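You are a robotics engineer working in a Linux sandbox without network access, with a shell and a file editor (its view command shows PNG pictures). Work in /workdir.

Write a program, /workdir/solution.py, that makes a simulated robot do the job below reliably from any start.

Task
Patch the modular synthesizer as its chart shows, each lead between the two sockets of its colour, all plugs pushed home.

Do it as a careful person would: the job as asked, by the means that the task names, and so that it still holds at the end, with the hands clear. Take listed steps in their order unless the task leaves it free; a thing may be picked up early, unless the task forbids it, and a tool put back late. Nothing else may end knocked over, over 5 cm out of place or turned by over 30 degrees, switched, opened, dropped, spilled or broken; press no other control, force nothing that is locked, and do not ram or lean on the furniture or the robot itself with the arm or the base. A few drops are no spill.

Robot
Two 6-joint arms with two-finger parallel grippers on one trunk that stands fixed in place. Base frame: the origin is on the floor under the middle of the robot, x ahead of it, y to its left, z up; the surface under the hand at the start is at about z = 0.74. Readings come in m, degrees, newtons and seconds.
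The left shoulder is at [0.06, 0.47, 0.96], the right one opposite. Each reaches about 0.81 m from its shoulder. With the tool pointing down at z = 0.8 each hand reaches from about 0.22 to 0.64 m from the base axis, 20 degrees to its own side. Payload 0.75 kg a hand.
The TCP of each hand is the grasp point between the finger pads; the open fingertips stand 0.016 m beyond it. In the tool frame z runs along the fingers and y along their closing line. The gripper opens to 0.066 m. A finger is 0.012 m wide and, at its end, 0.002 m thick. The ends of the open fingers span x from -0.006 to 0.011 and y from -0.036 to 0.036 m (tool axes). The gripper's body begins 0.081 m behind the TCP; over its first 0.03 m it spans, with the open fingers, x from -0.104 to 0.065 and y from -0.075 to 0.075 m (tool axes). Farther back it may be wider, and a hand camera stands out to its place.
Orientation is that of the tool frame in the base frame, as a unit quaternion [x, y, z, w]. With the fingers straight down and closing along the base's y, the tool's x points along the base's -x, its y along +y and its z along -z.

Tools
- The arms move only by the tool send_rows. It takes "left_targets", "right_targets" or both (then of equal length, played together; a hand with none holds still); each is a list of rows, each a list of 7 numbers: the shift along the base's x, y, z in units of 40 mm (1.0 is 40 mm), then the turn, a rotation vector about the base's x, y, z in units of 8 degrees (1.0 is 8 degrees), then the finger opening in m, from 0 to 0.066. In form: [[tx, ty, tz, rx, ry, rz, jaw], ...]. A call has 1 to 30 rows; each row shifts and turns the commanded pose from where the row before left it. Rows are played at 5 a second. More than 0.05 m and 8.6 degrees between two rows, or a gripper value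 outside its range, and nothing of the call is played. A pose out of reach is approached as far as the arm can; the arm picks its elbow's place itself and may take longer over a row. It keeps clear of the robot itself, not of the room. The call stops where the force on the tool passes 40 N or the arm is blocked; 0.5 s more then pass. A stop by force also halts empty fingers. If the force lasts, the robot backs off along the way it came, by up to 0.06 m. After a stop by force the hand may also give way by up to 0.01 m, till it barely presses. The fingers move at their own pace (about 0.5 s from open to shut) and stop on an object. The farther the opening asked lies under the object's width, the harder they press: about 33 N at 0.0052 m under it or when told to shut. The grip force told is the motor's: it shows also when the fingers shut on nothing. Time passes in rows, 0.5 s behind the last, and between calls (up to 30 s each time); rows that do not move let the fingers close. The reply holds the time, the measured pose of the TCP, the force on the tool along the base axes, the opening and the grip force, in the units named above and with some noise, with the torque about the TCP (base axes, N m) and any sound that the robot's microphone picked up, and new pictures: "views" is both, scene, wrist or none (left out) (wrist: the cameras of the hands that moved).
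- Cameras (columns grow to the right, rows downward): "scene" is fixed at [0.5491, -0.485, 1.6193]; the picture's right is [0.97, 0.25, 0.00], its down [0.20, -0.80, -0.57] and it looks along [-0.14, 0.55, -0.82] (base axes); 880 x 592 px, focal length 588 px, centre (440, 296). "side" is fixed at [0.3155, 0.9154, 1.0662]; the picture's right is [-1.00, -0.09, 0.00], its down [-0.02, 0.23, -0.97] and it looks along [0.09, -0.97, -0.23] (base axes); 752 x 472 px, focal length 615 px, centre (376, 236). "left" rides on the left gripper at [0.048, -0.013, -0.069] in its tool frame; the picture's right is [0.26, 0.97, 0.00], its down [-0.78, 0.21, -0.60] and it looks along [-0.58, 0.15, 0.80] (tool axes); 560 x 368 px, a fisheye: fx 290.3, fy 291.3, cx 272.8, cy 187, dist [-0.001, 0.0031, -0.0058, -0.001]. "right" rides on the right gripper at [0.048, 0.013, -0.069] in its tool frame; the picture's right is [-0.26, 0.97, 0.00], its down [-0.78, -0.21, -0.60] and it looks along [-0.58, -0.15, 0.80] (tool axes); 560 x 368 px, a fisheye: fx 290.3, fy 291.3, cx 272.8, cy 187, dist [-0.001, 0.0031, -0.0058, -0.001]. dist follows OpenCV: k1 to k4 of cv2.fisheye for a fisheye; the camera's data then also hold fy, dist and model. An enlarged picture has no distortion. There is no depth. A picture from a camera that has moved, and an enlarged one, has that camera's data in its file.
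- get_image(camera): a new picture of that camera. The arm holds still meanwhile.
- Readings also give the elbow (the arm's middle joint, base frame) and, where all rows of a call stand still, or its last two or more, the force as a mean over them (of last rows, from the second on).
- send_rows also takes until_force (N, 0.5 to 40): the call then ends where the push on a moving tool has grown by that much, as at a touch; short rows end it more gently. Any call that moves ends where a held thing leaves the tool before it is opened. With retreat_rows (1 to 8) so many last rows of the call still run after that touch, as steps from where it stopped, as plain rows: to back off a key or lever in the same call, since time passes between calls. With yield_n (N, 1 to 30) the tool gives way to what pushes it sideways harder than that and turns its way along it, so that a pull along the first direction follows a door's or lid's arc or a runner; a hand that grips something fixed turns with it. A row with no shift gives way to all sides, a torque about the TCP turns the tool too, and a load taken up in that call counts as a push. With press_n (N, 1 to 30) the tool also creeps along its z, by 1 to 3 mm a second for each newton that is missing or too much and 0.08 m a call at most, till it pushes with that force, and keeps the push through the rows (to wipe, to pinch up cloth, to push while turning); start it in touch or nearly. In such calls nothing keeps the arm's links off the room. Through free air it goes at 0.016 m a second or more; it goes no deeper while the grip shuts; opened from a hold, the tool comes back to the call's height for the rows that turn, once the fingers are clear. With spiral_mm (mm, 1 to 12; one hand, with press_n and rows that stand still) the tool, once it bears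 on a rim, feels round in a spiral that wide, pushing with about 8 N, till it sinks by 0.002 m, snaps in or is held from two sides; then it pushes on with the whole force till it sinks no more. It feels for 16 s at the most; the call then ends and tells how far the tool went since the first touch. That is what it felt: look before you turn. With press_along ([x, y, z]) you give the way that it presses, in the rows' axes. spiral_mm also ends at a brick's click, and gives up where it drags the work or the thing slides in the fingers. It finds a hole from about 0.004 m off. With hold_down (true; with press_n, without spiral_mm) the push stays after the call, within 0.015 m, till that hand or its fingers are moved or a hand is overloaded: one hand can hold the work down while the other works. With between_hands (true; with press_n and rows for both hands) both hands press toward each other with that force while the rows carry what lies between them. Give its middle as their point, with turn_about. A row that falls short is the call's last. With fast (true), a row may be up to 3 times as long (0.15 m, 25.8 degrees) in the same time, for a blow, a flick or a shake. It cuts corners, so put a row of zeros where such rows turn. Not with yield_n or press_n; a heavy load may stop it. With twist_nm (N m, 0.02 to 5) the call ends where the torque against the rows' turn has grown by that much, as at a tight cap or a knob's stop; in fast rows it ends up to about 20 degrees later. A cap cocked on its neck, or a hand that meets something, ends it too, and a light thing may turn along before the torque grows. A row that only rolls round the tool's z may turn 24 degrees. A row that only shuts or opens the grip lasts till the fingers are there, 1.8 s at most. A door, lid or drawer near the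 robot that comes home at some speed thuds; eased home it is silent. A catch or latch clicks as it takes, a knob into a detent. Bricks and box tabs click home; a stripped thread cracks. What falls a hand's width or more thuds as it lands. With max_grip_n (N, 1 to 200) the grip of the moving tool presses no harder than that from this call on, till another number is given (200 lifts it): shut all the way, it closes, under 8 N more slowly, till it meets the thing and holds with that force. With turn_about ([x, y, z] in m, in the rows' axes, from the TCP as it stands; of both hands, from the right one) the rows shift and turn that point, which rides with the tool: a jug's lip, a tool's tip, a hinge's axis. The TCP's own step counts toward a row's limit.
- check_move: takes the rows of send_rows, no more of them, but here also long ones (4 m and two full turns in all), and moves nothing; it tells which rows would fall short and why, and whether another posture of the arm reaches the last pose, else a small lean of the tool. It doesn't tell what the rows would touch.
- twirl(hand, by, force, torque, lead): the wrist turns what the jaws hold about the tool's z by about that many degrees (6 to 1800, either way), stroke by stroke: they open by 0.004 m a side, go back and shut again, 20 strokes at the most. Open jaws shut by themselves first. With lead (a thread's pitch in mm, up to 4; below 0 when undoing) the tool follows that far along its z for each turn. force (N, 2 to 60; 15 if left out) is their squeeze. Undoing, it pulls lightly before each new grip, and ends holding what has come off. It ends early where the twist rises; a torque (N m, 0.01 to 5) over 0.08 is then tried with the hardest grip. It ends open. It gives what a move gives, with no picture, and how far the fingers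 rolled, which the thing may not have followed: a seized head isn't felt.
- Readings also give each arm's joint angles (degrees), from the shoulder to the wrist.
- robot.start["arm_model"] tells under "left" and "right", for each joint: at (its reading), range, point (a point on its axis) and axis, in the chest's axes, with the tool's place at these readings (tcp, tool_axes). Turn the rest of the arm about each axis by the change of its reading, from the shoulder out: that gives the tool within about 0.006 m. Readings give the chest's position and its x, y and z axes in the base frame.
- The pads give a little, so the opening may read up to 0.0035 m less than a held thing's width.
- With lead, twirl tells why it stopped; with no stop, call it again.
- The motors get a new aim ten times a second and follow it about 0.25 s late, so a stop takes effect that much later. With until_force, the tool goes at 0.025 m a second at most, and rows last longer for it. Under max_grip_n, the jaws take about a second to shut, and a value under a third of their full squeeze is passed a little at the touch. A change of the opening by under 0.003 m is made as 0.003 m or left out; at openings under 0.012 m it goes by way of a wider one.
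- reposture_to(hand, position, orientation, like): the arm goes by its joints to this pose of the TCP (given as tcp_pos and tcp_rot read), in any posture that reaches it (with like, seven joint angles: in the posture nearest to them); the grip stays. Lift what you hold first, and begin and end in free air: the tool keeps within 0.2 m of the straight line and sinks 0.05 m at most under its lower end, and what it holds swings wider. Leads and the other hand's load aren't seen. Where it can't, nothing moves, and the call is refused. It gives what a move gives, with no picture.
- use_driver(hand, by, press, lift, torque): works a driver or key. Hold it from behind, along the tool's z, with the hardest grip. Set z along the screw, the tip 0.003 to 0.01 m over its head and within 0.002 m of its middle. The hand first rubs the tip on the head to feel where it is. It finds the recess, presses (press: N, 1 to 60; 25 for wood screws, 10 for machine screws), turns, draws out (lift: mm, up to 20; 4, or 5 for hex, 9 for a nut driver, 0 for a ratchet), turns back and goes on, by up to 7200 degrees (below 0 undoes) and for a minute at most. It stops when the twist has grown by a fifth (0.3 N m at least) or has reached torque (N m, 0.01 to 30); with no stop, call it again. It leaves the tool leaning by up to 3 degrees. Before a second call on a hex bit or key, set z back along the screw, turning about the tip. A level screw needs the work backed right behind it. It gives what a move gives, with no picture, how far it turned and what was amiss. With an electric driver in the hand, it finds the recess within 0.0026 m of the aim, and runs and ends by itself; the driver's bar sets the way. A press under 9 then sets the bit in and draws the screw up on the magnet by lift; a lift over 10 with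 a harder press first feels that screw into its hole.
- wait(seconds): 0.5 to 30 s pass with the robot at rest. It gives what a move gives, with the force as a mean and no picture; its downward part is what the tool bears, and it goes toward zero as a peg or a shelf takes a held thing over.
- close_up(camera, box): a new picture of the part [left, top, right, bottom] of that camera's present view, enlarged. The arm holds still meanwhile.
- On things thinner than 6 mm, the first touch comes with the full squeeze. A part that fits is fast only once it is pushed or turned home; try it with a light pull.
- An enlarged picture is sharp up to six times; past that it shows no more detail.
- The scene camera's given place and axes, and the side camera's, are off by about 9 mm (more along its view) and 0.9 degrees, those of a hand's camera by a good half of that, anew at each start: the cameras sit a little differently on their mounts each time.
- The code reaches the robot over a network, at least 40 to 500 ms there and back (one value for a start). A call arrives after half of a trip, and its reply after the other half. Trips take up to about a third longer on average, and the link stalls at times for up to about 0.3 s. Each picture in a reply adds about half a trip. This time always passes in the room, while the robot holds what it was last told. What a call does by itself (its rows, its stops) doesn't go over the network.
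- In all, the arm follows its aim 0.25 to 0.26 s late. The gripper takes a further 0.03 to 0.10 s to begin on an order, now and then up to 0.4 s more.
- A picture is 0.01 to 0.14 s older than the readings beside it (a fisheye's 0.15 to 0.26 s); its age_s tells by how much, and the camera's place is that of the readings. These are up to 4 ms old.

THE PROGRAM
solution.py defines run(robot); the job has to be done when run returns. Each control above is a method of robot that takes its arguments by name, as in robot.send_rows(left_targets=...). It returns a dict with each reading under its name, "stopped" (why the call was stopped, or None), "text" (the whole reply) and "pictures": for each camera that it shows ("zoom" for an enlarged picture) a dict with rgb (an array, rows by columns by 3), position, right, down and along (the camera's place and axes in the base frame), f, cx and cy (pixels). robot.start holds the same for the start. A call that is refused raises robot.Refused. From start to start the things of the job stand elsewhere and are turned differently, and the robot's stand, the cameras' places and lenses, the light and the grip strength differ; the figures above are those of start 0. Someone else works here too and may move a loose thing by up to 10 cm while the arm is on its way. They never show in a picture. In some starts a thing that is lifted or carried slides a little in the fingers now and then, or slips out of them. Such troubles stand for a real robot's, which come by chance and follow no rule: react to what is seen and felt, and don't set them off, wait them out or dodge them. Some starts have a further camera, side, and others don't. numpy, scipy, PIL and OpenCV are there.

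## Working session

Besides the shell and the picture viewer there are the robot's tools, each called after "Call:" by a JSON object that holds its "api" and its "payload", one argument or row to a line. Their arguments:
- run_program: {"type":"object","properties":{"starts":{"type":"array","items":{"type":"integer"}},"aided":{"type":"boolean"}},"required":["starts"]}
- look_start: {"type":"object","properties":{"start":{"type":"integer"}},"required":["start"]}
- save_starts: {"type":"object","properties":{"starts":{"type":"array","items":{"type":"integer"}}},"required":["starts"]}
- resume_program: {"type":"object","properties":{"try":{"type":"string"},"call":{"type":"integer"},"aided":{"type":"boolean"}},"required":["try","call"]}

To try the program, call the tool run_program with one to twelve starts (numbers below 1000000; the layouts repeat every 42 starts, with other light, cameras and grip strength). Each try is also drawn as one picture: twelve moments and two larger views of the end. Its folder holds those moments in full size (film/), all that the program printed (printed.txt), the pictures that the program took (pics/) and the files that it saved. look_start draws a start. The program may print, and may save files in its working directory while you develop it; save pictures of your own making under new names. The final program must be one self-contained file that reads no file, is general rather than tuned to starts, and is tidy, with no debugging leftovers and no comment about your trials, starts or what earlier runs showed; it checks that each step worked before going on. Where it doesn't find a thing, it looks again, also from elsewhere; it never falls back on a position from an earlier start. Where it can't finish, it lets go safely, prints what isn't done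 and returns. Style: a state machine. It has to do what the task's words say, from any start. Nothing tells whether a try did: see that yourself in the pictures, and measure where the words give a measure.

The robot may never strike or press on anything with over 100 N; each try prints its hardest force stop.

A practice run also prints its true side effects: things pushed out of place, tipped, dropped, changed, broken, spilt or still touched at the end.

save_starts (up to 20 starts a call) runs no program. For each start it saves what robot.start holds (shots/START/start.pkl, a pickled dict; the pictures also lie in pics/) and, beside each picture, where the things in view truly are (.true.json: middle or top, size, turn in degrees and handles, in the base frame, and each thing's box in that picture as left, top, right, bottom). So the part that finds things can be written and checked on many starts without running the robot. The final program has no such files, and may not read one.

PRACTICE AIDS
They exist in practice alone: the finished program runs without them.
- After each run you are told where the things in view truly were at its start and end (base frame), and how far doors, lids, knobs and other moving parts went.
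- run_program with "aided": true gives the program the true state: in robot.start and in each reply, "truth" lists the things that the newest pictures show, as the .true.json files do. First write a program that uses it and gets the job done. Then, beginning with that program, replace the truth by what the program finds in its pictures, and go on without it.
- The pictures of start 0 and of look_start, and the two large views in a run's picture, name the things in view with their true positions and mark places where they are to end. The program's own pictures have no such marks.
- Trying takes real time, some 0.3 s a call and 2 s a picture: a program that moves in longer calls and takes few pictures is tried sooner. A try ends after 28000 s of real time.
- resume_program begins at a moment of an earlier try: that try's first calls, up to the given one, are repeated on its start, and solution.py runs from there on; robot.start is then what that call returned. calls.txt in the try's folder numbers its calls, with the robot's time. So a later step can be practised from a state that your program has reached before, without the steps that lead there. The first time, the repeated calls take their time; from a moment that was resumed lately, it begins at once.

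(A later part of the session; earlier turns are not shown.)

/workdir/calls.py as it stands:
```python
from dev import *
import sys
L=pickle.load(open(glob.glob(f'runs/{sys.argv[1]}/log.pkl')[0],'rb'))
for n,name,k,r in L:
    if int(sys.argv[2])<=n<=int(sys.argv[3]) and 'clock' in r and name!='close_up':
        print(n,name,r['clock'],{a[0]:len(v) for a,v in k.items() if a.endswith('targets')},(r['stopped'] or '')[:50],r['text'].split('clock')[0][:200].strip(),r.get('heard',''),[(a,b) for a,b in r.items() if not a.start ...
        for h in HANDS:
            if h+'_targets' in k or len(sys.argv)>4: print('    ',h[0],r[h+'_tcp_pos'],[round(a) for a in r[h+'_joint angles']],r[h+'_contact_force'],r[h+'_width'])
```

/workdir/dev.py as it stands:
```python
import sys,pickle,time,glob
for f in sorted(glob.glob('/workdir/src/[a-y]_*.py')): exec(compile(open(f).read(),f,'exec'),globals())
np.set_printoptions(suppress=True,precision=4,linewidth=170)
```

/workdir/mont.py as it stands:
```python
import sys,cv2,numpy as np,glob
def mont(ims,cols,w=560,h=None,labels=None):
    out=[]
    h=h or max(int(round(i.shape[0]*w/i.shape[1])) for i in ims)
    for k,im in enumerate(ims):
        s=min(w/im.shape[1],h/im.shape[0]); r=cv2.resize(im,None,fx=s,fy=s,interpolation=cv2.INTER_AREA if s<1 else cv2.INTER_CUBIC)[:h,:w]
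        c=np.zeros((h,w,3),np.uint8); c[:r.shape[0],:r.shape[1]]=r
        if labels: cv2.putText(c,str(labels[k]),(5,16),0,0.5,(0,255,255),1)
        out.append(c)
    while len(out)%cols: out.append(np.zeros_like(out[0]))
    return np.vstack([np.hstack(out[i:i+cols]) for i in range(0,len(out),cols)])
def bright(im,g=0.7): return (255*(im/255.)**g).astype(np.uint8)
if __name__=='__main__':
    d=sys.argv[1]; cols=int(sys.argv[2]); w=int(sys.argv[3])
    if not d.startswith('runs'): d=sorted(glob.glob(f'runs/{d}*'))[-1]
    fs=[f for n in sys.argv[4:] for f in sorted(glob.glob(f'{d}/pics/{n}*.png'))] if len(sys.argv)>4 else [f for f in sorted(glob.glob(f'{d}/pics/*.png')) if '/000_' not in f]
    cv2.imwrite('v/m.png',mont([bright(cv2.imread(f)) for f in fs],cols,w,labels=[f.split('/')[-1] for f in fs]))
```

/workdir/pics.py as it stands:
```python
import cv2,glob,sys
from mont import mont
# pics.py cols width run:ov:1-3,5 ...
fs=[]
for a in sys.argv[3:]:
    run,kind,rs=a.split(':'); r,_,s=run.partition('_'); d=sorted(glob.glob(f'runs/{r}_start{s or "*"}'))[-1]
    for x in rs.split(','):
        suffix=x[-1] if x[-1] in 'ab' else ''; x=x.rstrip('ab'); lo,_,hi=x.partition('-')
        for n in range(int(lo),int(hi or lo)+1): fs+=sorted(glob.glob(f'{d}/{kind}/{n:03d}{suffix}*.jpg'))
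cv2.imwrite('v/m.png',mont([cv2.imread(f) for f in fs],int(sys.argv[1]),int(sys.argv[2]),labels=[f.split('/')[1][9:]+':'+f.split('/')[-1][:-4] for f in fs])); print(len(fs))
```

Call:
{"api": "run_program", "payload": {
  "starts": [64,65,66,67,68,69,70,71,84,85,86,87]
}}

```text
start 64: the program ran to its end; ended at 587 s after 307 calls; force stops 16, the hardest at 40 N; side effects: sy white a is still touched; sy white lead is still touched; picture: runs/044_start64/film.png
truly, at the start (base frame, m): red synthesizer lead middle [0.345, 0.121, 0.743]; red synthesizer plug middle [0.29, 0.036, 0.747], turned -9.0 degrees; red synthesizer plug middle [0.326, 0.019, 0.747], turned 143.0 degrees; yellow synthesizer lead middle [0.312, -0.396, 0.743]; yellow synthesizer plug middle [0.355, -0.304, 0.747], turned 90.0 degrees; yellow synthesizer plug middle [0.387, -0.328, 0.747], turned 19.0 degrees; blue synthesizer lead middle [0.447, 0.232, 0.743]; blue synthesizer plug middle [0.385, 0.15, 0.747], turned -14.0 degrees; blue synthesizer plug middle [0.421, 0.133, 0.747], turned 109.0 degrees; white synthesizer lead middle [0.469, -0.427, 0.743]; white synthesizer plug middle [0.456, -0.326, 0.747], turned 122.0 degrees; white synthesizer plug middle [0.496, -0.329, 0.747], turned 51.0 degrees; purple synthesizer lead middle [0.512, 0.245, 0.743]; purple synthesizer plug middle [0.493, 0.145, 0.747], turned 73.0 degrees; purple synthesizer plug middle [0.533, 0.145, 0.747], turned 162.0 degrees; orange synthesizer lead middle [0.595, -0.434, 0.743]
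truly, at the end (base frame, m): red synthesizer lead middle [0.345, 0.121, 0.743]; red synthesizer plug middle [0.29, 0.036, 0.747], turned -9.0 degrees; red synthesizer plug middle [0.326, 0.019, 0.747], turned 143.0 degrees; yellow synthesizer lead middle [0.312, -0.396, 0.743]; yellow synthesizer plug middle [0.355, -0.304, 0.747], turned 90.0 degrees; yellow synthesizer plug middle [0.387, -0.328, 0.747], turned 19.0 degrees; blue synthesizer lead middle [0.446, 0.232, 0.743]; blue synthesizer plug middle [0.385, 0.15, 0.747], turned -14.0 degrees; blue synthesizer plug middle [0.421, 0.133, 0.747], turned 139.0 degrees; white synthesizer lead middle [0.556, 0.01, 0.941]; white synthesizer plug middle [0.596, 0.028, 0.924], turned -171.0 degrees; white synthesizer plug middle [0.515, -0.012, 0.823], turned 66.0 degrees; purple synthesizer lead middle [0.477, -0.103, 0.858]; purple synthesizer plug middle [0.516, -0.066, 0.821], turned 124.0 degrees; purple synthesizer plug middle [0.413, -0.122, 0.821], turned 94.0 degrees; orange synthesizer lead middle [0.595, -0.434, 0.743]
insert: stopped in row 11 (right hand): the force on the tool passed its limit at 40 N
insert: stopped in row 7 (right hand): the force on the tool passed its limit at 40 N
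insert: stopped in row 7 (right hand): the force on the tool passed its limit at 40 N
insert: stopped in row 8 (right hand): the force on the tool passed its limit at 40 N
insert: stopped in row 8 (right hand): the force on the tool passed its limit at 40 N
insert: stopped in row 9 (right hand): the force on the tool passed its limit at 40 N
insert: stopped in row 5 (right hand): the force on the tool passed its limit at 40 N
insert: stopped in row 9 (right hand): the force on the tool passed its limit at 40 N
insert: stopped in row 8 (right hand): the force on the tool passed its limit at 40 N
insert: stopped in row 6 (right hand): the force on the tool passed its limit at 40 N
insert: stopped in row 8 (right hand): the force on the tool passed its limit at 40 N
insert: stopped in row 6 (right hand): the force on the tool passed its limit at 40 N
seated 3 setbacks 12

start 65: the program ran to its end; ended at 1636 s after 787 calls; force stops 0; side effects: none; picture: runs/044_start65/film.png
truly, at the start (base frame, m): red synthesizer lead middle [0.3, 0.312, 0.743]; red synthesizer plug middle [0.296, 0.21, 0.747], turned 44.0 degrees; red synthesizer plug middle [0.335, 0.216, 0.747], turned 161.0 degrees; yellow synthesizer lead middle [0.356, -0.35, 0.743]; yellow synthesizer plug middle [0.298, -0.266, 0.747], turned 150.0 degrees; yellow synthesizer plug middle [0.334, -0.25, 0.747], turned 79.0 degrees; blue synthesizer lead middle [0.421, 0.315, 0.743]; blue synthesizer plug middle [0.392, 0.217, 0.747], turned 30.0 degrees; blue synthesizer plug middle [0.431, 0.213, 0.747], turned 147.0 degrees; white synthesizer lead middle [0.429, -0.374, 0.743]; white synthesizer plug middle [0.419, -0.272, 0.747], turned 121.0 degrees; white synthesizer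 plug middle [0.459, -0.276, 0.747], turned 50.0 degrees; purple synthesizer lead middle [0.496, 0.314, 0.743]; purple synthesizer plug middle [0.494, 0.212, 0.747], turned 46.0 degrees; purple synthesizer plug middle [0.534, 0.219, 0.747], turned 163.0 degrees; orange synthesizer lead middle [0.534, -0.339, 0.743]
truly, at the end (base frame, m): red synthesizer lead middle [0.415, 0.037, 0.859]; red synthesizer plug middle [0.396, 0.029, 0.821], turned 21.0 degrees; red synthesizer plug middle [0.451, 0.08, 0.821], turned 69.0 degrees; yellow synthesizer lead middle [0.367, 0.066, 0.92]; yellow synthesizer plug middle [0.399, 0.083, 0.822], turned -161.0 degrees; yellow synthesizer plug middle [0.344, 0.032, 0.821], turned 107.0 degrees; blue synthesizer lead middle [0.353, 0.029, 0.914]; blue synthesizer plug middle [0.341, -0.022, 0.821], turned 105.0 degrees; blue synthesizer plug middle [0.347, 0.086, 0.821], turned 9.0 degrees; white synthesizer lead middle [0.42, -0.022, 0.858]; white synthesizer plug middle [0.448, 0.026, 0.822], turned -94.0 degrees; white synthesizer plug middle [0.391, -0.079, 0.821], turned 82.0 degrees; purple synthesizer lead middle [0.378, -0.047, 0.866]; purple synthesizer plug middle [0.338, -0.076, 0.821], turned -86.0 degrees; purple synthesizer plug middle [0.445, -0.028, 0.822], turned 141.0 degrees; orange synthesizer lead middle [0.38, -0.091, 0.885]
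All leads are patched.
seated 14 setbacks 0

start 66: the program ran to its end; ended at 695 s after 343 calls; force stops 14, the hardest at 40 N; side effects: sy white a is still touched; sy white lead is still touched; picture: runs/044_start66/film.png
truly, at the start (base frame, m): red synthesizer lead middle [0.322, 0.311, 0.743]; red synthesizer plug middle [0.281, 0.217, 0.747], turned 23.0 degrees; red synthesizer plug middle [0.32, 0.209, 0.747], turned 140.0 degrees; yellow synthesizer lead middle [0.362, -0.391, 0.743]; yellow synthesizer plug middle [0.342, -0.291, 0.747], turned 125.0 degrees; yellow synthesizer plug middle [0.382, -0.291, 0.747], turned 56.0 degrees; blue synthesizer lead middle [0.395, 0.309, 0.743]; blue synthesizer plug middle [0.395, 0.207, 0.747], turned 47.0 degrees; blue synthesizer plug middle [0.434, 0.214, 0.747], turned 164.0 degrees; white synthesizer lead middle [0.433, -0.392, 0.743]; white synthesizer plug middle [0.421, -0.291, 0.747], turned 122.0 degrees; white synthesizer plug middle [0.461, -0.294, 0.747], turned 51.0 degrees; purple synthesizer lead middle [0.49, 0.331, 0.743]; purple synthesizer plug middle [0.48, 0.229, 0.747], turned 41.0 degrees; purple synthesizer plug middle [0.52, 0.233, 0.747], turned 158.0 degrees; orange synthesizer lead middle [0.58, -0.385, 0.743]
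truly, at the end (base frame, m): red synthesizer lead middle [0.322, 0.311, 0.743]; red synthesizer plug middle [0.281, 0.217, 0.747], turned 23.0 degrees; red synthesizer plug middle [0.32, 0.209, 0.747], turned 140.0 degrees; yellow synthesizer lead middle [0.362, -0.391, 0.743]; yellow synthesizer plug middle [0.342, -0.291, 0.747], turned 125.0 degrees; yellow synthesizer plug middle [0.382, -0.291, 0.747], turned 56.0 degrees; blue synthesizer lead middle [0.395, 0.309, 0.743]; blue synthesizer plug middle [0.395, 0.207, 0.747], turned 47.0 degrees; blue synthesizer plug middle [0.434, 0.214, 0.747], turned 164.0 degrees; white synthesizer lead middle [0.567, 0.026, 0.941]; white synthesizer plug middle [0.593, 0.057, 0.919], turned -118.0 degrees; white synthesizer plug middle [0.505, 0.023, 0.823], turned -46.0 degrees; purple synthesizer lead middle [0.451, -0.139, 0.886]; purple synthesizer plug middle [0.463, -0.197, 0.772], turned 34.0 degrees; purple synthesizer plug middle [0.404, -0.089, 0.821], turned -15.0 degrees; orange synthesizer lead middle [0.58, -0.385, 0.743]
catch: the plug sits askew in the fingers
insert: stopped in row 11 (right hand): the force on the tool passed its limit at 40 N
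insert: stopped in row 8 (right hand): the force on the tool passed its limit at 40 N
insert: stopped in row 5 (right hand): the force on the tool passed its limit at 40 N
insert: stopped in row 7 (right hand): the force on the tool passed its limit at 40 N
insert: stopped in row 8 (right hand): the force on the tool passed its limit at 40 N
insert: stopped in row 7 (right hand): the force on the tool passed its limit at 40 N
insert: stopped in row 8 (right hand): the force on the tool passed its limit at 40 N
insert: stopped in row 9 (right hand): the force on the tool passed its limit at 40 N
insert: stopped in row 7 (right hand): the force on the tool passed its limit at 40 N
insert: stopped in row 7 (right hand): the force on the tool passed its limit at 40 N
insert: stopped in row 7 (right hand): the force on the tool passed its limit at 40 N
seated 3 setbacks 12

start 67: the program ran to its end; ended at 1392 s after 798 calls; force stops 0; side effects: none; picture: runs/044_start67/film.png
truly, at the start (base frame, m): red synthesizer lead middle [0.323, 0.315, 0.747]; red synthesizer plug middle [0.281, 0.225, 0.749], turned 176.0 degrees; red synthesizer plug middle [0.324, 0.218, 0.747], turned -174.0 degrees; yellow synthesizer lead middle [0.339, -0.381, 0.743]; yellow synthesizer plug middle [0.33, -0.28, 0.747], turned 120.0 degrees; yellow synthesizer plug middle [0.369, -0.284, 0.747], turned 50.0 degrees; blue synthesizer lead middle [0.413, 0.272, 0.743]; blue synthesizer plug middle [0.404, 0.171, 0.747], turned 146.0 degrees; blue synthesizer plug middle [0.443, 0.175, 0.747], turned 54.0 degrees; white synthesizer lead middle [0.423, -0.357, 0.743]; white synthesizer plug middle [0.444, -0.257, 0.747], turned 103.0 degrees; white synthesizer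 plug middle [0.481, -0.273, 0.747], turned 32.0 degrees; purple synthesizer lead middle [0.523, 0.267, 0.743]; purple synthesizer plug middle [0.5, 0.167, 0.747], turned 34.0 degrees; purple synthesizer plug middle [0.54, 0.166, 0.747], turned 151.0 degrees; orange synthesizer lead middle [0.556, -0.38, 0.743]
truly, at the end (base frame, m): red synthesizer lead middle [0.422, 0.034, 0.855]; red synthesizer plug middle [0.463, 0.067, 0.821], turned -120.0 degrees; red synthesizer plug middle [0.407, 0.017, 0.822], turned -126.0 degrees; yellow synthesizer lead middle [0.393, 0.041, 0.918]; yellow synthesizer plug middle [0.355, 0.021, 0.821], turned 76.0 degrees; yellow synthesizer plug middle [0.411, 0.071, 0.821], turned -27.0 degrees; blue synthesizer lead middle [0.355, 0.017, 0.914]; blue synthesizer plug middle [0.351, -0.033, 0.821], turned 129.0 degrees; blue synthesizer plug middle [0.359, 0.075, 0.821], turned 66.0 degrees; white synthesizer lead middle [0.396, -0.028, 0.858]; white synthesizer plug middle [0.459, 0.013, 0.821], turned -146.0 degrees; white synthesizer plug middle [0.4, -0.091, 0.821], turned 48.0 degrees; purple synthesizer lead middle [0.387, -0.069, 0.858]; purple synthesizer plug middle [0.348, -0.087, 0.821], turned -17.0 degrees; purple synthesizer plug middle [0.455, -0.041, 0.821], turned 128.0 degrees; orange synthesizer lead middle [0.397, -0.113, 0.897]
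All leads are patched.
seated 14 setbacks 0

start 68: the program ran to its end; ended at 1760 s after 777 calls; force stops 0; side effects: none; picture: runs/044_start68/film.png
truly, at the start (base frame, m): red synthesizer lead middle [0.339, 0.192, 0.743]; red synthesizer plug middle [0.314, 0.093, 0.747], turned 32.0 degrees; red synthesizer plug middle [0.354, 0.091, 0.747], turned 149.0 degrees; yellow synthesizer lead middle [0.277, -0.448, 0.743]; yellow synthesizer plug middle [0.298, -0.348, 0.747], turned 18.0 degrees; yellow synthesizer plug middle [0.335, -0.363, 0.747], turned 7.0 degrees; blue synthesizer lead middle [0.445, 0.234, 0.743]; blue synthesizer plug middle [0.41, 0.138, 0.747], turned 27.0 degrees; blue synthesizer plug middle [0.449, 0.132, 0.747], turned 144.0 degrees; white synthesizer lead middle [0.505, -0.479, 0.743]; white synthesizer plug middle [0.445, -0.397, 0.747], turned 151.0 degrees; white synthesizer plug middle [0.481, -0.38, 0.747], turned 80.0 degrees; purple synthesizer lead middle [0.519, 0.191, 0.743]; purple synthesizer plug middle [0.489, 0.094, 0.747], turned 30.0 degrees; purple synthesizer plug middle [0.528, 0.089, 0.747], turned 146.0 degrees; orange synthesizer lead middle [0.606, -0.418, 0.743]
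truly, at the end (base frame, m): red synthesizer lead middle [0.466, -0.057, 0.904]; red synthesizer plug middle [0.414, -0.062, 0.821], turned 58.0 degrees; red synthesizer plug middle [0.467, -0.01, 0.821], turned -109.0 degrees; yellow synthesizer lead middle [0.412, -0.041, 0.911]; yellow synthesizer plug middle [0.362, -0.06, 0.821], turned 87.0 degrees; yellow synthesizer plug middle [0.415, -0.008, 0.821], turned 2.0 degrees; blue synthesizer lead middle [0.392, -0.06, 0.904]; blue synthesizer plug middle [0.363, -0.007, 0.821], turned 121.0 degrees; blue synthesizer plug middle [0.36, -0.114, 0.821], turned -18.0 degrees; white synthesizer lead middle [0.42, -0.103, 0.855]; white synthesizer plug middle [0.411, -0.17, 0.821], turned -168.0 degrees; white synthesizer plug middle [0.466, -0.063, 0.821], turned 60.0 degrees; purple synthesizer lead middle [0.421, -0.156, 0.864]; purple synthesizer plug middle [0.359, -0.168, 0.821], turned 145.0 degrees; purple synthesizer plug middle [0.464, -0.118, 0.821], turned 125.0 degrees; orange synthesizer lead middle [0.417, -0.178, 0.896]
hand_over: there is no clear route
All leads are patched.
seated 14 setbacks 1

start 69: the program ran to its end; ended at 1421 s after 779 calls; force stops 0; side effects: none; picture: runs/044_start69/film.png
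truly, at the start (base frame, m): red synthesizer lead middle [0.222, 0.298, 0.743]; red synthesizer plug middle [0.188, 0.201, 0.747], turned 28.0 degrees; red synthesizer plug middle [0.228, 0.196, 0.747], turned 145.0 degrees; yellow synthesizer lead middle [0.257, -0.351, 0.743]; yellow synthesizer plug middle [0.234, -0.252, 0.747], turned 128.0 degrees; yellow synthesizer plug middle [0.274, -0.251, 0.747], turned 57.0 degrees; blue synthesizer lead middle [0.317, 0.288, 0.743]; blue synthesizer plug middle [0.298, 0.187, 0.747], turned 36.0 degrees; blue synthesizer plug middle [0.338, 0.188, 0.747], turned 153.0 degrees; white synthesizer lead middle [0.385, -0.385, 0.743]; white synthesizer plug middle [0.345, -0.29, 0.747], turned 137.0 degrees; white synthesizer plug middle [0.385, -0.283, 0.747], turned 67.0 degrees; purple synthesizer lead middle [0.404, 0.307, 0.743]; purple synthesizer plug middle [0.382, 0.207, 0.747], turned 35.0 degrees; purple synthesizer plug middle [0.422, 0.206, 0.747], turned 151.0 degrees; orange synthesizer lead middle [0.45, -0.341, 0.743]
truly, at the end (base frame, m): red synthesizer lead middle [0.412, 0.059, 0.919]; red synthesizer plug middle [0.432, 0.085, 0.821], turned 124.0 degrees; red synthesizer plug middle [0.376, 0.035, 0.821], turned 5.0 degrees; yellow synthesizer lead middle [0.39, 0.055, 0.896]; yellow synthesizer plug middle [0.324, 0.039, 0.821], turned 58.0 degrees; yellow synthesizer plug middle [0.38, 0.089, 0.821], turned 31.0 degrees; blue synthesizer lead middle [0.33, 0.037, 0.918]; blue synthesizer plug middle [0.328, 0.093, 0.821], turned -179.0 degrees; blue synthesizer plug middle [0.32, -0.015, 0.821], turned 145.0 degrees; white synthesizer lead middle [0.494, 0.059, 0.839]; white synthesizer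 plug middle [0.428, 0.032, 0.822], turned -114.0 degrees; white synthesizer plug middle [0.532, -0.023, 0.752], turned -7.0 degrees; purple synthesizer lead middle [0.36, -0.016, 0.885]; purple synthesizer plug middle [0.424, -0.023, 0.821], turned -142.0 degrees; purple synthesizer plug middle [0.317, -0.069, 0.821], turned -36.0 degrees; orange synthesizer lead middle [0.343, -0.071, 0.862]
All leads are patched.
seated 14 setbacks 0

start 70: the program ran to its end; ended at 1675 s after 824 calls; force stops 3, the hardest at 40 N; side effects: none; picture: runs/044_start70/film.png
truly, at the start (base frame, m): red synthesizer lead middle [0.226, 0.324, 0.743]; red synthesizer plug middle [0.236, 0.222, 0.747], turned 62.0 degrees; red synthesizer plug middle [0.274, 0.234, 0.747], turned 174.0 degrees; yellow synthesizer lead middle [0.234, -0.306, 0.743]; yellow synthesizer plug middle [0.236, -0.204, 0.747], turned 114.0 degrees; yellow synthesizer plug middle [0.275, -0.213, 0.747], turned 43.0 degrees; blue synthesizer lead middle [0.355, 0.344, 0.743]; blue synthesizer plug middle [0.35, 0.242, 0.747], turned 44.0 degrees; blue synthesizer plug middle [0.389, 0.248, 0.747], turned 161.0 degrees; white synthesizer lead middle [0.37, -0.299, 0.743]; white synthesizer plug middle [0.369, -0.197, 0.747], turned 116.0 degrees; white synthesizer plug middle [0.409, -0.204, 0.747], turned 45.0 degrees; purple synthesizer lead middle [0.425, 0.353, 0.743]; purple synthesizer plug middle [0.436, 0.252, 0.747], turned 53.0 degrees; purple synthesizer plug middle [0.474, 0.263, 0.747], turned 170.0 degrees; orange synthesizer lead middle [0.49, -0.299, 0.743]
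truly, at the end (base frame, m): red synthesizer lead middle [0.429, 0.097, 0.915]; red synthesizer plug middle [0.394, 0.075, 0.821], turned 112.0 degrees; red synthesizer plug middle [0.442, 0.133, 0.821], turned -22.0 degrees; yellow synthesizer lead middle [0.385, 0.095, 0.916]; yellow synthesizer plug middle [0.342, 0.071, 0.821], turned 75.0 degrees; yellow synthesizer plug middle [0.39, 0.129, 0.822], turned -24.0 degrees; blue synthesizer lead middle [0.357, 0.078, 0.912]; blue synthesizer plug middle [0.347, 0.017, 0.821], turned 179.0 degrees; blue synthesizer plug middle [0.338, 0.125, 0.821], turned -20.0 degrees; white synthesizer lead middle [0.399, 0.032, 0.856]; white synthesizer plug middle [0.446, 0.079, 0.821], turned -107.0 degrees; white synthesizer plug middle [0.403, -0.032, 0.821], turned 41.0 degrees; purple synthesizer lead middle [0.392, 0.019, 0.9]; purple synthesizer plug middle [0.351, -0.037, 0.821], turned 98.0 degrees; purple synthesizer plug middle [0.45, 0.025, 0.821], turned 78.0 degrees; orange synthesizer lead middle [0.393, -0.05, 0.89]
pick: stopped in row 1 (left hand): the force on the tool passed its limit at 40 N
insert: stopped in row 4 (right hand): the force on the tool passed its limit at 40 N
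All leads are patched.
seated 14 setbacks 2

start 71: the program ran to its end; ended at 1621 s after 863 calls; force stops 0; side effects: none; picture: runs/044_start71/film.png
truly, at the start (base frame, m): red synthesizer lead middle [0.303, 0.315, 0.743]; red synthesizer plug middle [0.279, 0.216, 0.747], turned 33.0 degrees; red synthesizer plug middle [0.319, 0.214, 0.747], turned 150.0 degrees; yellow synthesizer lead middle [0.341, -0.383, 0.743]; yellow synthesizer plug middle [0.353, -0.282, 0.747], turned 108.0 degrees; yellow synthesizer plug middle [0.391, -0.294, 0.747], turned 38.0 degrees; blue synthesizer lead middle [0.446, 0.315, 0.745]; blue synthesizer plug middle [0.403, 0.222, 0.747], turned 165.0 degrees; blue synthesizer plug middle [0.435, 0.215, 0.747], turned 166.0 degrees; white synthesizer lead middle [0.485, -0.353, 0.743]; white synthesizer plug middle [0.444, -0.259, 0.747], turned 138.0 degrees; white synthesizer plug middle [0.483, -0.251, 0.747], turned 68.0 degrees; purple synthesizer lead middle [0.454, 0.296, 0.747]; purple synthesizer plug middle [0.471, 0.202, 0.75], turned -140.0 degrees; purple synthesizer plug middle [0.497, 0.205, 0.747], turned -149.0 degrees; orange synthesizer lead middle [0.621, -0.358, 0.743]
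truly, at the end (base frame, m): red synthesizer lead middle [0.481, 0.052, 0.917]; red synthesizer plug middle [0.448, 0.025, 0.821], turned 113.0 degrees; red synthesizer plug middle [0.497, 0.081, 0.821], turned -26.0 degrees; yellow synthesizer lead middle [0.433, 0.02, 0.885]; yellow synthesizer plug middle [0.445, 0.078, 0.821], turned 20.0 degrees; yellow synthesizer plug middle [0.396, 0.022, 0.821], turned 96.0 degrees; blue synthesizer lead middle [0.431, 0.025, 0.899]; blue synthesizer plug middle [0.399, -0.032, 0.821], turned 136.0 degrees; blue synthesizer plug middle [0.393, 0.076, 0.821], turned -94.0 degrees; white synthesizer lead middle [0.495, -0.046, 0.863]; white synthesizer plug middle [0.5, 0.028, 0.821], turned 12.0 degrees; white synthesizer plug middle [0.455, -0.083, 0.821], turned -48.0 degrees; purple synthesizer lead middle [0.462, -0.082, 0.859]; purple synthesizer plug middle [0.503, -0.026, 0.821], turned -84.0 degrees; purple synthesizer plug middle [0.403, -0.086, 0.821], turned -175.0 degrees; orange synthesizer lead middle [0.414, -0.084, 0.858]
catch: the left hand does not get at the barrel
All leads are patched.
seated 14 setbacks 1

start 84: the program ran to its end; ended at 1338 s after 762 calls; force stops 0; side effects: none; picture: runs/044_start84/film.png
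truly, at the start (base frame, m): red synthesizer lead middle [0.281, 0.341, 0.743]; red synthesizer plug middle [0.272, 0.24, 0.747], turned 42.0 degrees; red synthesizer plug middle [0.312, 0.244, 0.747], turned 159.0 degrees; yellow synthesizer lead middle [0.265, -0.291, 0.743]; yellow synthesizer plug middle [0.253, -0.19, 0.747], turned 121.0 degrees; yellow synthesizer plug middle [0.293, -0.193, 0.747], turned 51.0 degrees; blue synthesizer lead middle [0.393, 0.373, 0.743]; blue synthesizer plug middle [0.359, 0.276, 0.747], turned 27.0 degrees; blue synthesizer plug middle [0.398, 0.271, 0.747], turned 144.0 degrees; white synthesizer lead middle [0.434, -0.294, 0.743]; white synthesizer plug middle [0.406, -0.196, 0.747], turned 131.0 degrees; white synthesizer plug middle [0.446, -0.193, 0.747], turned 60.0 degrees; purple synthesizer lead middle [0.454, 0.357, 0.743]; purple synthesizer plug middle [0.446, 0.255, 0.747], turned 42.0 degrees; purple synthesizer plug middle [0.486, 0.26, 0.747], turned 159.0 degrees; orange synthesizer lead middle [0.517, -0.295, 0.743]
truly, at the end (base frame, m): red synthesizer lead middle [0.406, 0.097, 0.915]; red synthesizer plug middle [0.397, 0.073, 0.821], turned -145.0 degrees; red synthesizer plug middle [0.451, 0.125, 0.821], turned 103.0 degrees; yellow synthesizer lead middle [0.36, 0.112, 0.914]; yellow synthesizer plug middle [0.399, 0.127, 0.821], turned -134.0 degrees; yellow synthesizer plug middle [0.345, 0.075, 0.821], turned 91.0 degrees; blue synthesizer lead middle [0.318, 0.065, 0.9]; blue synthesizer plug middle [0.346, 0.129, 0.821], turned -30.0 degrees; blue synthesizer plug middle [0.343, 0.021, 0.821], turned 136.0 degrees; white synthesizer lead middle [0.399, 0.009, 0.869]; white synthesizer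 plug middle [0.449, 0.071, 0.821], turned -94.0 degrees; white synthesizer plug middle [0.393, -0.035, 0.821], turned 82.0 degrees; purple synthesizer lead middle [0.397, 0.008, 0.851]; purple synthesizer plug middle [0.34, -0.033, 0.821], turned 155.0 degrees; purple synthesizer plug middle [0.447, 0.017, 0.822], turned 113.0 degrees; orange synthesizer lead middle [0.347, -0.028, 0.91]
All leads are patched.
seated 14 setbacks 0

start 85: the program ran to its end; ended at 1830 s after 905 calls; force stops 0; side effects: none; picture: runs/044_start85/film.png
truly, at the start (base frame, m): red synthesizer lead middle [0.255, 0.236, 0.745]; red synthesizer plug middle [0.224, 0.135, 0.747], turned 172.0 degrees; red synthesizer plug middle [0.261, 0.138, 0.747], turned -157.0 degrees; yellow synthesizer lead middle [0.245, -0.41, 0.743]; yellow synthesizer plug middle [0.26, -0.309, 0.747], turned 107.0 degrees; yellow synthesizer plug middle [0.297, -0.322, 0.747], turned 36.0 degrees; blue synthesizer lead middle [0.301, 0.239, 0.744]; blue synthesizer plug middle [0.307, 0.138, 0.747], turned 16.0 degrees; blue synthesizer plug middle [0.337, 0.145, 0.747], turned 10.0 degrees; white synthesizer lead middle [0.381, -0.405, 0.743]; white synthesizer plug middle [0.349, -0.309, 0.747], turned 133.0 degrees; white synthesizer plug middle [0.389, -0.304, 0.747], turned 62.0 degrees; purple synthesizer lead middle [0.399, 0.233, 0.743]; purple synthesizer plug middle [0.395, 0.131, 0.747], turned 45.0 degrees; purple synthesizer plug middle [0.434, 0.138, 0.747], turned 161.0 degrees; orange synthesizer lead middle [0.445, -0.401, 0.743]
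truly, at the end (base frame, m): red synthesizer lead middle [0.404, -0.014, 0.903]; red synthesizer plug middle [0.355, -0.027, 0.821], turned 93.0 degrees; red synthesizer plug middle [0.402, 0.031, 0.821], turned -23.0 degrees; yellow synthesizer lead middle [0.305, 0.022, 0.853]; yellow synthesizer plug middle [0.303, -0.031, 0.821], turned 169.0 degrees; yellow synthesizer plug middle [0.35, 0.027, 0.821], turned 48.0 degrees; blue synthesizer lead middle [0.319, -0.028, 0.909]; blue synthesizer plug middle [0.307, -0.085, 0.821], turned -175.0 degrees; blue synthesizer plug middle [0.298, 0.023, 0.821], turned 62.0 degrees; white synthesizer lead middle [0.409, -0.092, 0.899]; white synthesizer plug middle [0.364, -0.134, 0.821], turned -61.0 degrees; white synthesizer plug middle [0.406, -0.023, 0.821], turned -12.0 degrees; purple synthesizer lead middle [0.334, -0.11, 0.887]; purple synthesizer plug middle [0.411, -0.076, 0.821], turned -46.0 degrees; purple synthesizer plug middle [0.312, -0.139, 0.821], turned 85.0 degrees; orange synthesizer lead middle [0.312, -0.13, 0.897]
catch: the right hand does not get at the barrel
All leads are patched.
seated 14 setbacks 1

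start 86: the program ran to its end; ended at 2006 s after 941 calls; force stops 2, the hardest at 40 N; side effects: none; picture: runs/044_start86/film.png
truly, at the start (base frame, m): red synthesizer lead middle [0.345, 0.183, 0.743]; red synthesizer plug middle [0.301, 0.091, 0.747], turned 21.0 degrees; red synthesizer plug middle [0.339, 0.081, 0.747], turned 138.0 degrees; yellow synthesizer lead middle [0.304, -0.289, 0.743]; yellow synthesizer plug middle [0.301, -0.187, 0.747], turned 116.0 degrees; yellow synthesizer plug middle [0.34, -0.194, 0.747], turned 46.0 degrees; blue synthesizer lead middle [0.406, 0.322, 0.743]; blue synthesizer plug middle [0.394, 0.221, 0.747], turned 40.0 degrees; blue synthesizer plug middle [0.434, 0.224, 0.747], turned 157.0 degrees; white synthesizer lead middle [0.469, -0.394, 0.743]; white synthesizer plug middle [0.447, -0.294, 0.747], turned 127.0 degrees; white synthesizer plug middle [0.487, -0.293, 0.747], turned 56.0 degrees; purple synthesizer lead middle [0.532, 0.326, 0.743]; purple synthesizer plug middle [0.495, 0.231, 0.747], turned 26.0 degrees; purple synthesizer plug middle [0.534, 0.224, 0.747], turned 143.0 degrees; orange synthesizer lead middle [0.569, -0.353, 0.743]
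truly, at the end (base frame, m): red synthesizer lead middle [0.499, -0.004, 0.867]; red synthesizer plug middle [0.517, 0.066, 0.821], turned 74.0 degrees; red synthesizer plug middle [0.467, 0.01, 0.821], turned 20.0 degrees; yellow synthesizer lead middle [0.433, 0.04, 0.92]; yellow synthesizer plug middle [0.465, 0.064, 0.821], turned -122.0 degrees; yellow synthesizer plug middle [0.415, 0.008, 0.821], turned 67.0 degrees; blue synthesizer lead middle [0.413, 0.006, 0.906]; blue synthesizer plug middle [0.417, -0.046, 0.821], turned -180.0 degrees; blue synthesizer plug middle [0.413, 0.062, 0.821], turned -111.0 degrees; white synthesizer lead middle [0.522, -0.052, 0.903]; white synthesizer plug middle [0.519, 0.012, 0.821], turned 40.0 degrees; white synthesizer plug middle [0.471, -0.098, 0.821], turned -142.0 degrees; purple synthesizer lead middle [0.482, -0.096, 0.85]; purple synthesizer plug middle [0.521, -0.042, 0.821], turned 52.0 degrees; purple synthesizer plug middle [0.419, -0.1, 0.821], turned -44.0 degrees; orange synthesizer lead middle [0.457, -0.11, 0.867]
catch: the hanging plug is out of sight
catch: the right hand missed the barrel
catch: the hanging plug is out of sight
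catch: the hanging plug cannot be seen
pick: stopped in row 3 (left hand): the force on the tool passed its limit at 40 N
pick: the red plug is not where it was expected
pick: the red plug is not where it was expected
push_home: the plug has not snapped home
All leads are patched.
seated 14 setbacks 8

start 87: the program ran to its end; ended at 1507 s after 837 calls; force stops 0; side effects: none; picture: runs/044_start87/film.png
truly, at the start (base frame, m): red synthesizer lead middle [0.316, 0.3, 0.743]; red synthesizer plug middle [0.283, 0.204, 0.747], turned 27.0 degrees; red synthesizer plug middle [0.322, 0.198, 0.747], turned 144.0 degrees; yellow synthesizer lead middle [0.359, -0.34, 0.743]; yellow synthesizer plug middle [0.308, -0.251, 0.747], turned 145.0 degrees; yellow synthesizer plug middle [0.346, -0.239, 0.747], turned 74.0 degrees; blue synthesizer lead middle [0.404, 0.286, 0.743]; blue synthesizer plug middle [0.377, 0.188, 0.747], turned 32.0 degrees; blue synthesizer plug middle [0.417, 0.185, 0.747], turned 148.0 degrees; white synthesizer lead middle [0.435, -0.386, 0.743]; white synthesizer plug middle [0.415, -0.286, 0.747], turned 126.0 degrees; white synthesizer plug middle [0.455, -0.286, 0.747], turned 56.0 degrees; purple synthesizer lead middle [0.543, 0.288, 0.743]; purple synthesizer plug middle [0.497, 0.197, 0.747], turned 20.0 degrees; purple synthesizer plug middle [0.536, 0.186, 0.747], turned 137.0 degrees; orange synthesizer lead middle [0.644, -0.331, 0.743]
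truly, at the end (base frame, m): red synthesizer lead middle [0.456, 0.056, 0.918]; red synthesizer plug middle [0.433, 0.026, 0.821], turned 113.0 degrees; red synthesizer plug middle [0.48, 0.084, 0.821], turned -33.0 degrees; yellow synthesizer lead middle [0.41, 0.083, 0.873]; yellow synthesizer plug middle [0.428, 0.08, 0.821], turned -105.0 degrees; yellow synthesizer plug middle [0.381, 0.022, 0.821], turned 105.0 degrees; blue synthesizer lead middle [0.378, 0.032, 0.858]; blue synthesizer plug middle [0.376, 0.076, 0.821], turned 12.0 degrees; blue synthesizer plug middle [0.385, -0.032, 0.821], turned 90.0 degrees; white synthesizer lead middle [0.442, -0.028, 0.858]; white synthesizer plug middle [0.485, 0.031, 0.821], turned -102.0 degrees; white synthesizer plug middle [0.442, -0.081, 0.821], turned 85.0 degrees; purple synthesizer lead middle [0.441, -0.041, 0.857]; purple synthesizer plug middle [0.489, -0.023, 0.821], turned 137.0 degrees; purple synthesizer plug middle [0.39, -0.085, 0.821], turned 86.0 degrees; orange synthesizer lead middle [0.424, -0.1, 0.877]
push_home: the plug has not snapped home
push_home: the plug has not snapped home
All leads are patched.
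seated 14 setbacks 2
```

```bash
cd /workdir && tail -60 runs/044_start64/notes.txt; echo; tail -75 runs/044_start66/notes.txt | head -50
```

```text
    71 tip [-0.8 0.3 -14.4] rings 1.3 panel [0.4 -1.8 4.3]
    72 cord at pin 0.00
200 push_home white t=411 real=632
    72 push 17 [-1.9 -0.7 0.8] 1
210 hand_over white t=426 real=653
    74 held left [-16.7 0.3 9.2] 96.1 0.16 4.8
    74 pass 0.0 [400 175 921] [-0.18 0.98 -0.08]
    75 seen off by [2.3 4.4 -1.6] 4.2
    76 take 20.0 [-0.7 -1.9 -13.7] 0.75
    77 take 0.0 [-1.4 -0.5 0.8] 0.77
    77 width 12.5
    78 held right [12.9 -0.1 22.9] 23.4 0.56 12.5
222 insert white t=446 real=689
    78 insert (3, 1) 0.0 heading 118.8 [-237 -210 141] aside [12.0 -20.8 0.0]
!! 227 insert: stopped in row 11 (right hand): the force on the tool passed its limit at 40 N
229 recover white t=470 real=737
231 insert white t=473 real=742
    79 insert (3, 1) 0.0 heading 93.8 [-73.8 -40.4 190] aside [17.0 -17.0 0.0]
!! 234 insert: stopped in row 7 (right hand): the force on the tool passed its limit at 40 N
236 recover white t=481 real=759
238 insert white t=484 real=764
    80 insert (3, 1) 0.0 heading 138.1 [77.9 250 220] aside [6.2 -23.2 0.0]
!! 240 insert: stopped in row 7 (right hand): the force on the tool passed its limit at 40 N
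242 recover white t=490 real=784
244 insert white t=493 real=790
    81 insert (3, 1) 0.0 heading 86.2 [-61.4 -171 267] aside [12.0 -20.8 0.0]
!! 247 insert: stopped in row 8 (right hand): the force on the tool passed its limit at 40 N
249 recover white t=501 real=816
251 insert white t=504 real=822
    82 insert (3, 1) 0.0 heading 113.1 [200 128 227] aside [23.2 -6.2 0.0]
!! 254 insert: stopped in row 8 (right hand): the force on the tool passed its limit at 40 N
256 recover white t=511 real=849
258 insert white t=514 real=856
    83 insert (3, 1) 0.0 heading 143.8 [-63.2 92.8 182] aside [20.8 -12.0 0.0]
!! 261 insert: stopped in row 9 (right hand): the force on the tool passed its limit at 40 N
263 recover white t=522 real=881
265 insert white t=525 real=888
    84 insert (3, 1) 0.0 heading 68.8 [199 156 215] aside [6.2 -23.2 0.0]
!! 268 insert: stopped in row 5 (right hand): the force on the tool passed its limit at 40 N
270 recover white t=532 real=911
272 insert white t=534 real=918
    85 insert (3, 1) 0.0 heading 111.2 [-127 17.4 249] aside [-3.1 -11.6 0.0]
!! 275 insert: stopped in row 9 (right hand): the force on the tool passed its limit at 40 N
277 recover white t=543 real=948
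279 insert white t=546 real=955
    86 insert (3, 1) 0.0 heading 136.2 [-238 3.9 241] aside [-6.2 -23.2 0.0]
!! 282 insert: stopped in row 8 (right hand): the force on the tool passed its limit at 40 N
284 recover white t=554 real=982
286 insert white t=557 real=988
    87 insert (3, 1) 0.0 heading 88.1 [140 63.6 77.5] aside [17.0 -17.0 0.0]
!! 289 insert: stopped in row 6 (right hand): the force on the tool passed its limit at 40 N
291 recover white t=563 real=1011
293 insert white t=566 real=1018
    88 insert (3, 1) 0.0 heading 61.2 [-142 175 145] aside [10.4 -6.0 0.0]
!! 296 insert: stopped in row 8 (right hand): the force on the tool passed its limit at 40 N
298 recover white t=574 real=1045
300 insert white t=577 real=1051
    89 insert (3, 1) 0.0 heading 160.4 [-160 40.2 64.2] aside [-0.0 -12.0 0.0]
!! 303 insert: stopped in row 6 (right hand): the force on the tool passed its limit at 40 N
305 recover white t=584 real=1078

    79 held right [15.8 -0.4 25.0] 35.8 0.15 12.6
225 insert white t=482 real=716
    79 insert (1, 0) 0.0 heading 3.9 [-30.0 189 137] aside [0.00 0.00 0.00]
    80 held right [15.8 -0.5 25.4] 35.6 0.26 12.6
229 find_hole white t=500 real=748
    81 held right [15.8 -0.6 25.8] 36.0 0.16 12.6
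    81 tip [0.9 5.3 24.1] rings 1.3 panel [-0.3 -3.2 2.2]
    82 held right [15.7 -0.6 25.7] 36.0 0.24 12.6
    82 tip [-1.1 -0.1 12.3] rings 1.2 panel [-0.3 -3.4 2.5]
    83 held right [15.7 -0.6 25.5] 35.6 0.26 12.6
    83 tip [-1.1 -0.2 -1.8] rings 0.8 panel [-0.3 -3.3 2.4]
    84 held right [15.6 -0.5 25.4] 34.6 0.18 12.6
    84 tip [-0.8 -0.0 -4.2] rings 0.9 panel [0.1 -3.2 2.3]
    85 held right [15.6 -0.5 25.6] 34.5 0.14 12.6
    85 tip [-0.7 0.1 -9.4] rings 1.0 panel [0.1 -3.1 2.3]
    86 held right [15.6 -0.5 25.6] 34.6 0.10 12.6
    86 tip [-0.5 0.2 -13.9] rings 1.1 panel [-0.1 -3.1 2.4]
    87 cord at pin 0.00
242 push_home white t=511 real=778
    87 push 17 [-2.0 0.2 3.2] 0
    87 push 20 [-1.3 0.3 1.2] 1
253 hand_over white t=531 real=816
    89 held left [-13.3 0.3 12.6] 102.6 0.24 4.8
    89 pass 0.0 [341 181 902] [-0.19 0.97 -0.13]
    90 seen off by [-0.19 1.11 0.85] 2.9
    91 take 20.0 [-3.6 2.6 -18.7] 0.73
    92 take 0.0 [1.2 -2.3 1.0] 0.76
    92 width 12.6
    93 held right [11.0 -0.3 21.9] 24.4 0.69 12.6
265 insert white t=554 real=877
    93 insert (3, 1) 0.0 heading 122.1 [-245 270 258] aside [12.0 -20.8 0.0]
    93 travel 4.2
!! 270 insert: stopped in row 11 (right hand): the force on the tool passed its limit at 40 N
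272 recover white t=582 real=958
274 insert white t=585 real=966
    94 insert (3, 1) 0.0 heading 97.1 [119 -155 112] aside [20.8 -12.0 0.0]
!! 277 insert: stopped in row 8 (right hand): the force on the tool passed its limit at 40 N
279 recover white t=593 real=996
281 insert white t=597 real=1004
    95 insert (3, 1) 0.0 heading 141.4 [40.8 -145 200] aside [17.0 -17.0 0.0]
!! 283 insert: stopped in row 5 (right hand): the force on the tool passed its limit at 40 N
285 recover white t=602 real=1025
287 insert white t=605 real=1033
    96 insert (3, 1) 0.0 heading 87.5 [-122 -268 106] aside [12.0 -20.8 0.0]
!! 290 insert: stopped in row 7 (right hand): the force on the tool passed its limit at 40 N
292 recover white t=612 real=1057
294 insert white t=616 real=1064
    97 insert (3, 1) 0.0 heading 116.4 [-165 14.0 257] aside [17.0 -17.0 0.0]
!! 297 insert: stopped in row 8 (right hand): the force on the tool passed its limit at 40 N
299 recover white t=623 real=1091
```

```bash
cd /workdir && python3 pics.py 3 600 044_64:pk:0-200 | tail -1; ls runs/044_start64/pk runs/044_start66/pk | tr '\n' ' '
```

```text
30
runs/044_start64/pk: 036a.jpg 036b.jpg 048a.jpg 048b.jpg 073a.jpg 073b.jpg 079a.jpg 079b.jpg 080a.jpg 080b.jpg 081a.jpg 081b.jpg 082a.jpg 082b.jpg 083a.jpg 083b.jpg 084a.jpg 084b.jpg 085a.jpg 085b.jpg 086a.jpg 086b.jpg 087a.jpg 087b.jpg 088a.jpg 088b.jpg 089a.jpg 089b.jpg 090a.jpg 090b.jpg  runs/044_start66/pk: 040a.jpg 040b.jpg 052a.jpg 052b.jpg 073a.jpg 073b.jpg 088a.jpg 088b.jpg 094a.jpg 094b.jpg 095a.jpg 095b.jpg 096a.jpg 096b.jpg 097a.jpg 097b.jpg 098a.jpg 098b.jpg 099a.jpg 099b.jpg 100a.jpg 100b.jpg 101a.jpg 101b.jpg 102a.jpg 102b.jpg 103a.jpg 103b.jpg 104a.jpg 104b.jpg 
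```

```bash
cd /workdir && python3 pics.py 4 480 044_64:pk:73-80 044_66:pk:88-95; python3 calls.py 044_start64 221 240 both
```

```text
12
221 send_rows 445.8 {'l': 5}    []
     l [0.3973, 0.2012, 0.9806] [36, 10, 0, 94, 6, 68, -47] [1.8, -0.8, -6.2] 0.0259
     r [0.4039, 0.1519, 0.9209] [52, 51, 0, 59, 80, 34, 48] [-5.9, -7.4, 3.3] 0.0125
223 send_rows 451.3 {'l': 21}    []
     l [0.3328, 0.3267, 1.0237] [31, -12, 0, 110, -6, 78, 31] [6.2, -3.7, 1.1] 0.0259
     r [0.404, 0.1521, 0.9205] [52, 52, 0, 59, 80, 34, 48] [-4.9, -5.8, 2.1] 0.0125
224 send_rows 458.8 {'r': 23}    []
     l [0.3323, 0.3272, 1.0237] [31, -12, 0, 110, -6, 78, 31] [5.1, -3.1, -0.3] 0.0259
     r [0.4157, 0.1407, 0.8931] [54, 52, 0, 57, 50, 29, 6] [-4.7, -5.6, 1.0] 0.0125
225 send_rows 464.1 {'r': 23}    []
     l [0.3321, 0.3275, 1.0238] [31, -12, 0, 110, -6, 78, 31] [3.4, -2.6, -0.6] 0.0259
     r [0.4804, 0.132, 0.9133] [52, 53, 0, 50, 30, 21, -45] [-12.7, -13.7, 2.5] 0.0122
226 send_rows 467.7 {'r': 23} stopped in row 15 (right hand): the force on the t   [('stops so far', '1, the hardest at 40 N')]
     l [0.3321, 0.3276, 1.0239] [31, -12, 0, 110, -6, 78, 31] [-0.8, 0.8, -1.0] 0.0259
     r [0.5643, 0.0948, 0.9486] [46, 56, 0, 41, 19, 21, -80] [2.1, 2.5, 0.0] 0.0122
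227 send_rows 470.4 {'r': 22} stopped in row 11 (right hand): the force on the t   [('stops so far', '2, the hardest at 40 N')]
     l [0.3322, 0.3276, 1.024] [31, -12, 0, 110, -6, 78, 31] [-0.4, 0.2, -0.1] 0.0259
     r [0.5579, 0.1019, 0.9433] [48, 56, 0, 43, 13, 17, -74] [-10.7, -10.6, -1.2] 0.0122
230 send_rows 471.9 {'l': 1}    [('stops so far', '2, the hardest at 40 N')]
     l [0.3322, 0.3276, 1.024] [31, -12, 0, 110, -6, 78, 31] [-0.3, 0.2, -1.1] 0.0259
     r [0.558, 0.1018, 0.9435] [48, 56, 0, 43, 13, 17, -74] [-8.9, -9.5, -0.7] 0.0122
231 send_rows 473.4 {'l': 4}    [('stops so far', '2, the hardest at 40 N')]
     l [0.3324, 0.3241, 1.0522] [32, -12, 0, 105, -5, 83, 31] [2.0, -0.1, -5.9] 0.0259
     r [0.5581, 0.1019, 0.9438] [48, 56, 0, 43, 13, 17, -74] [-9.1, -8.8, -2.0] 0.0122
232 send_rows 475.1 {'l': 4}    [('stops so far', '2, the hardest at 40 N')]
     l [0.3337, 0.3263, 1.0169] [30, -12, 0, 112, -4, 75, 30] [6.8, -3.8, 1.8] 0.0259
     r [0.558, 0.1019, 0.9443] [48, 56, 0, 43, 13, 17, -74] [-7.3, -7.6, -1.6] 0.0122
233 send_rows 479.1 {'r': 18} stopped in row 11 (right hand): the force on the t   [('stops so far', '3, the hardest at 40 N')]
     l [0.3333, 0.3265, 1.0166] [30, -12, 0, 112, -4, 75, 30] [-0.4, 0.4, -0.1] 0.0259
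     r [0.5715, 0.0643, 0.9394] [46, 56, 0, 36, 3, 36, -89] [4.7, 4.9, 0.2] 0.0125
234 send_rows 481.1 {'r': 21} stopped in row 7 (right hand): the force on the to   [('stops so far', '4, the hardest at 40 N')]
     l [0.3334, 0.3265, 1.0166] [30, -12, 0, 112, -4, 75, 30] [-0.2, -0.4, -0.8] 0.0259
     r [0.5767, 0.0585, 0.9378] [45, 56, 0, 36, 1, 36, -88] [-17.1, -16.5, -2.7] 0.0125
237 send_rows 482.5 {'l': 1}    [('stops so far', '4, the hardest at 40 N')]
     l [0.3334, 0.3265, 1.0166] [30, -12, 0, 112, -4, 75, 30] [-0.4, 0.9, -0.7] 0.0259
     r [0.5766, 0.0586, 0.9379] [45, 57, 0, 36, 1, 36, -88] [-16.9, -16.7, -3.3] 0.0125
238 send_rows 484.0 {'l': 4}    [('stops so far', '4, the hardest at 40 N')]
     l [0.3321, 0.3255, 1.045] [31, -13, 0, 107, -4, 81, 30] [1.8, -0.5, -5.5] 0.0259
     r [0.5767, 0.0588, 0.938] [45, 57, 0, 36, 1, 36, -88] [-16.1, -14.2, -2.6] 0.0125
239 send_rows 487.6 {'r': 23} stopped in row 7 (right hand): the force on the to   [('stops so far', '5, the hardest at 40 N')]
     l [0.3322, 0.3252, 1.0464] [31, -13, 0, 107, -4, 81, 30] [1.8, -0.3, -0.2] 0.0259
     r [0.5716, 0.0315, 0.9406] [44, 53, 0, 40, 5, 42, -93] [-10.6, -9.6, -1.6] 0.0125
240 send_rows 490.1 {'r': 9}    [('stops so far', '5, the hardest at 40 N')]
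     l [0.3321, 0.3253, 1.0463] [31, -13, 0, 107, -4, 81, 30] [0.5, 0.1, 1.4] 0.0259
     r [0.5781, 0.0585, 0.9346] [45, 57, 0, 36, 1, 36, -88] [-17.4, -16.6, -0.2] 0.0125
```

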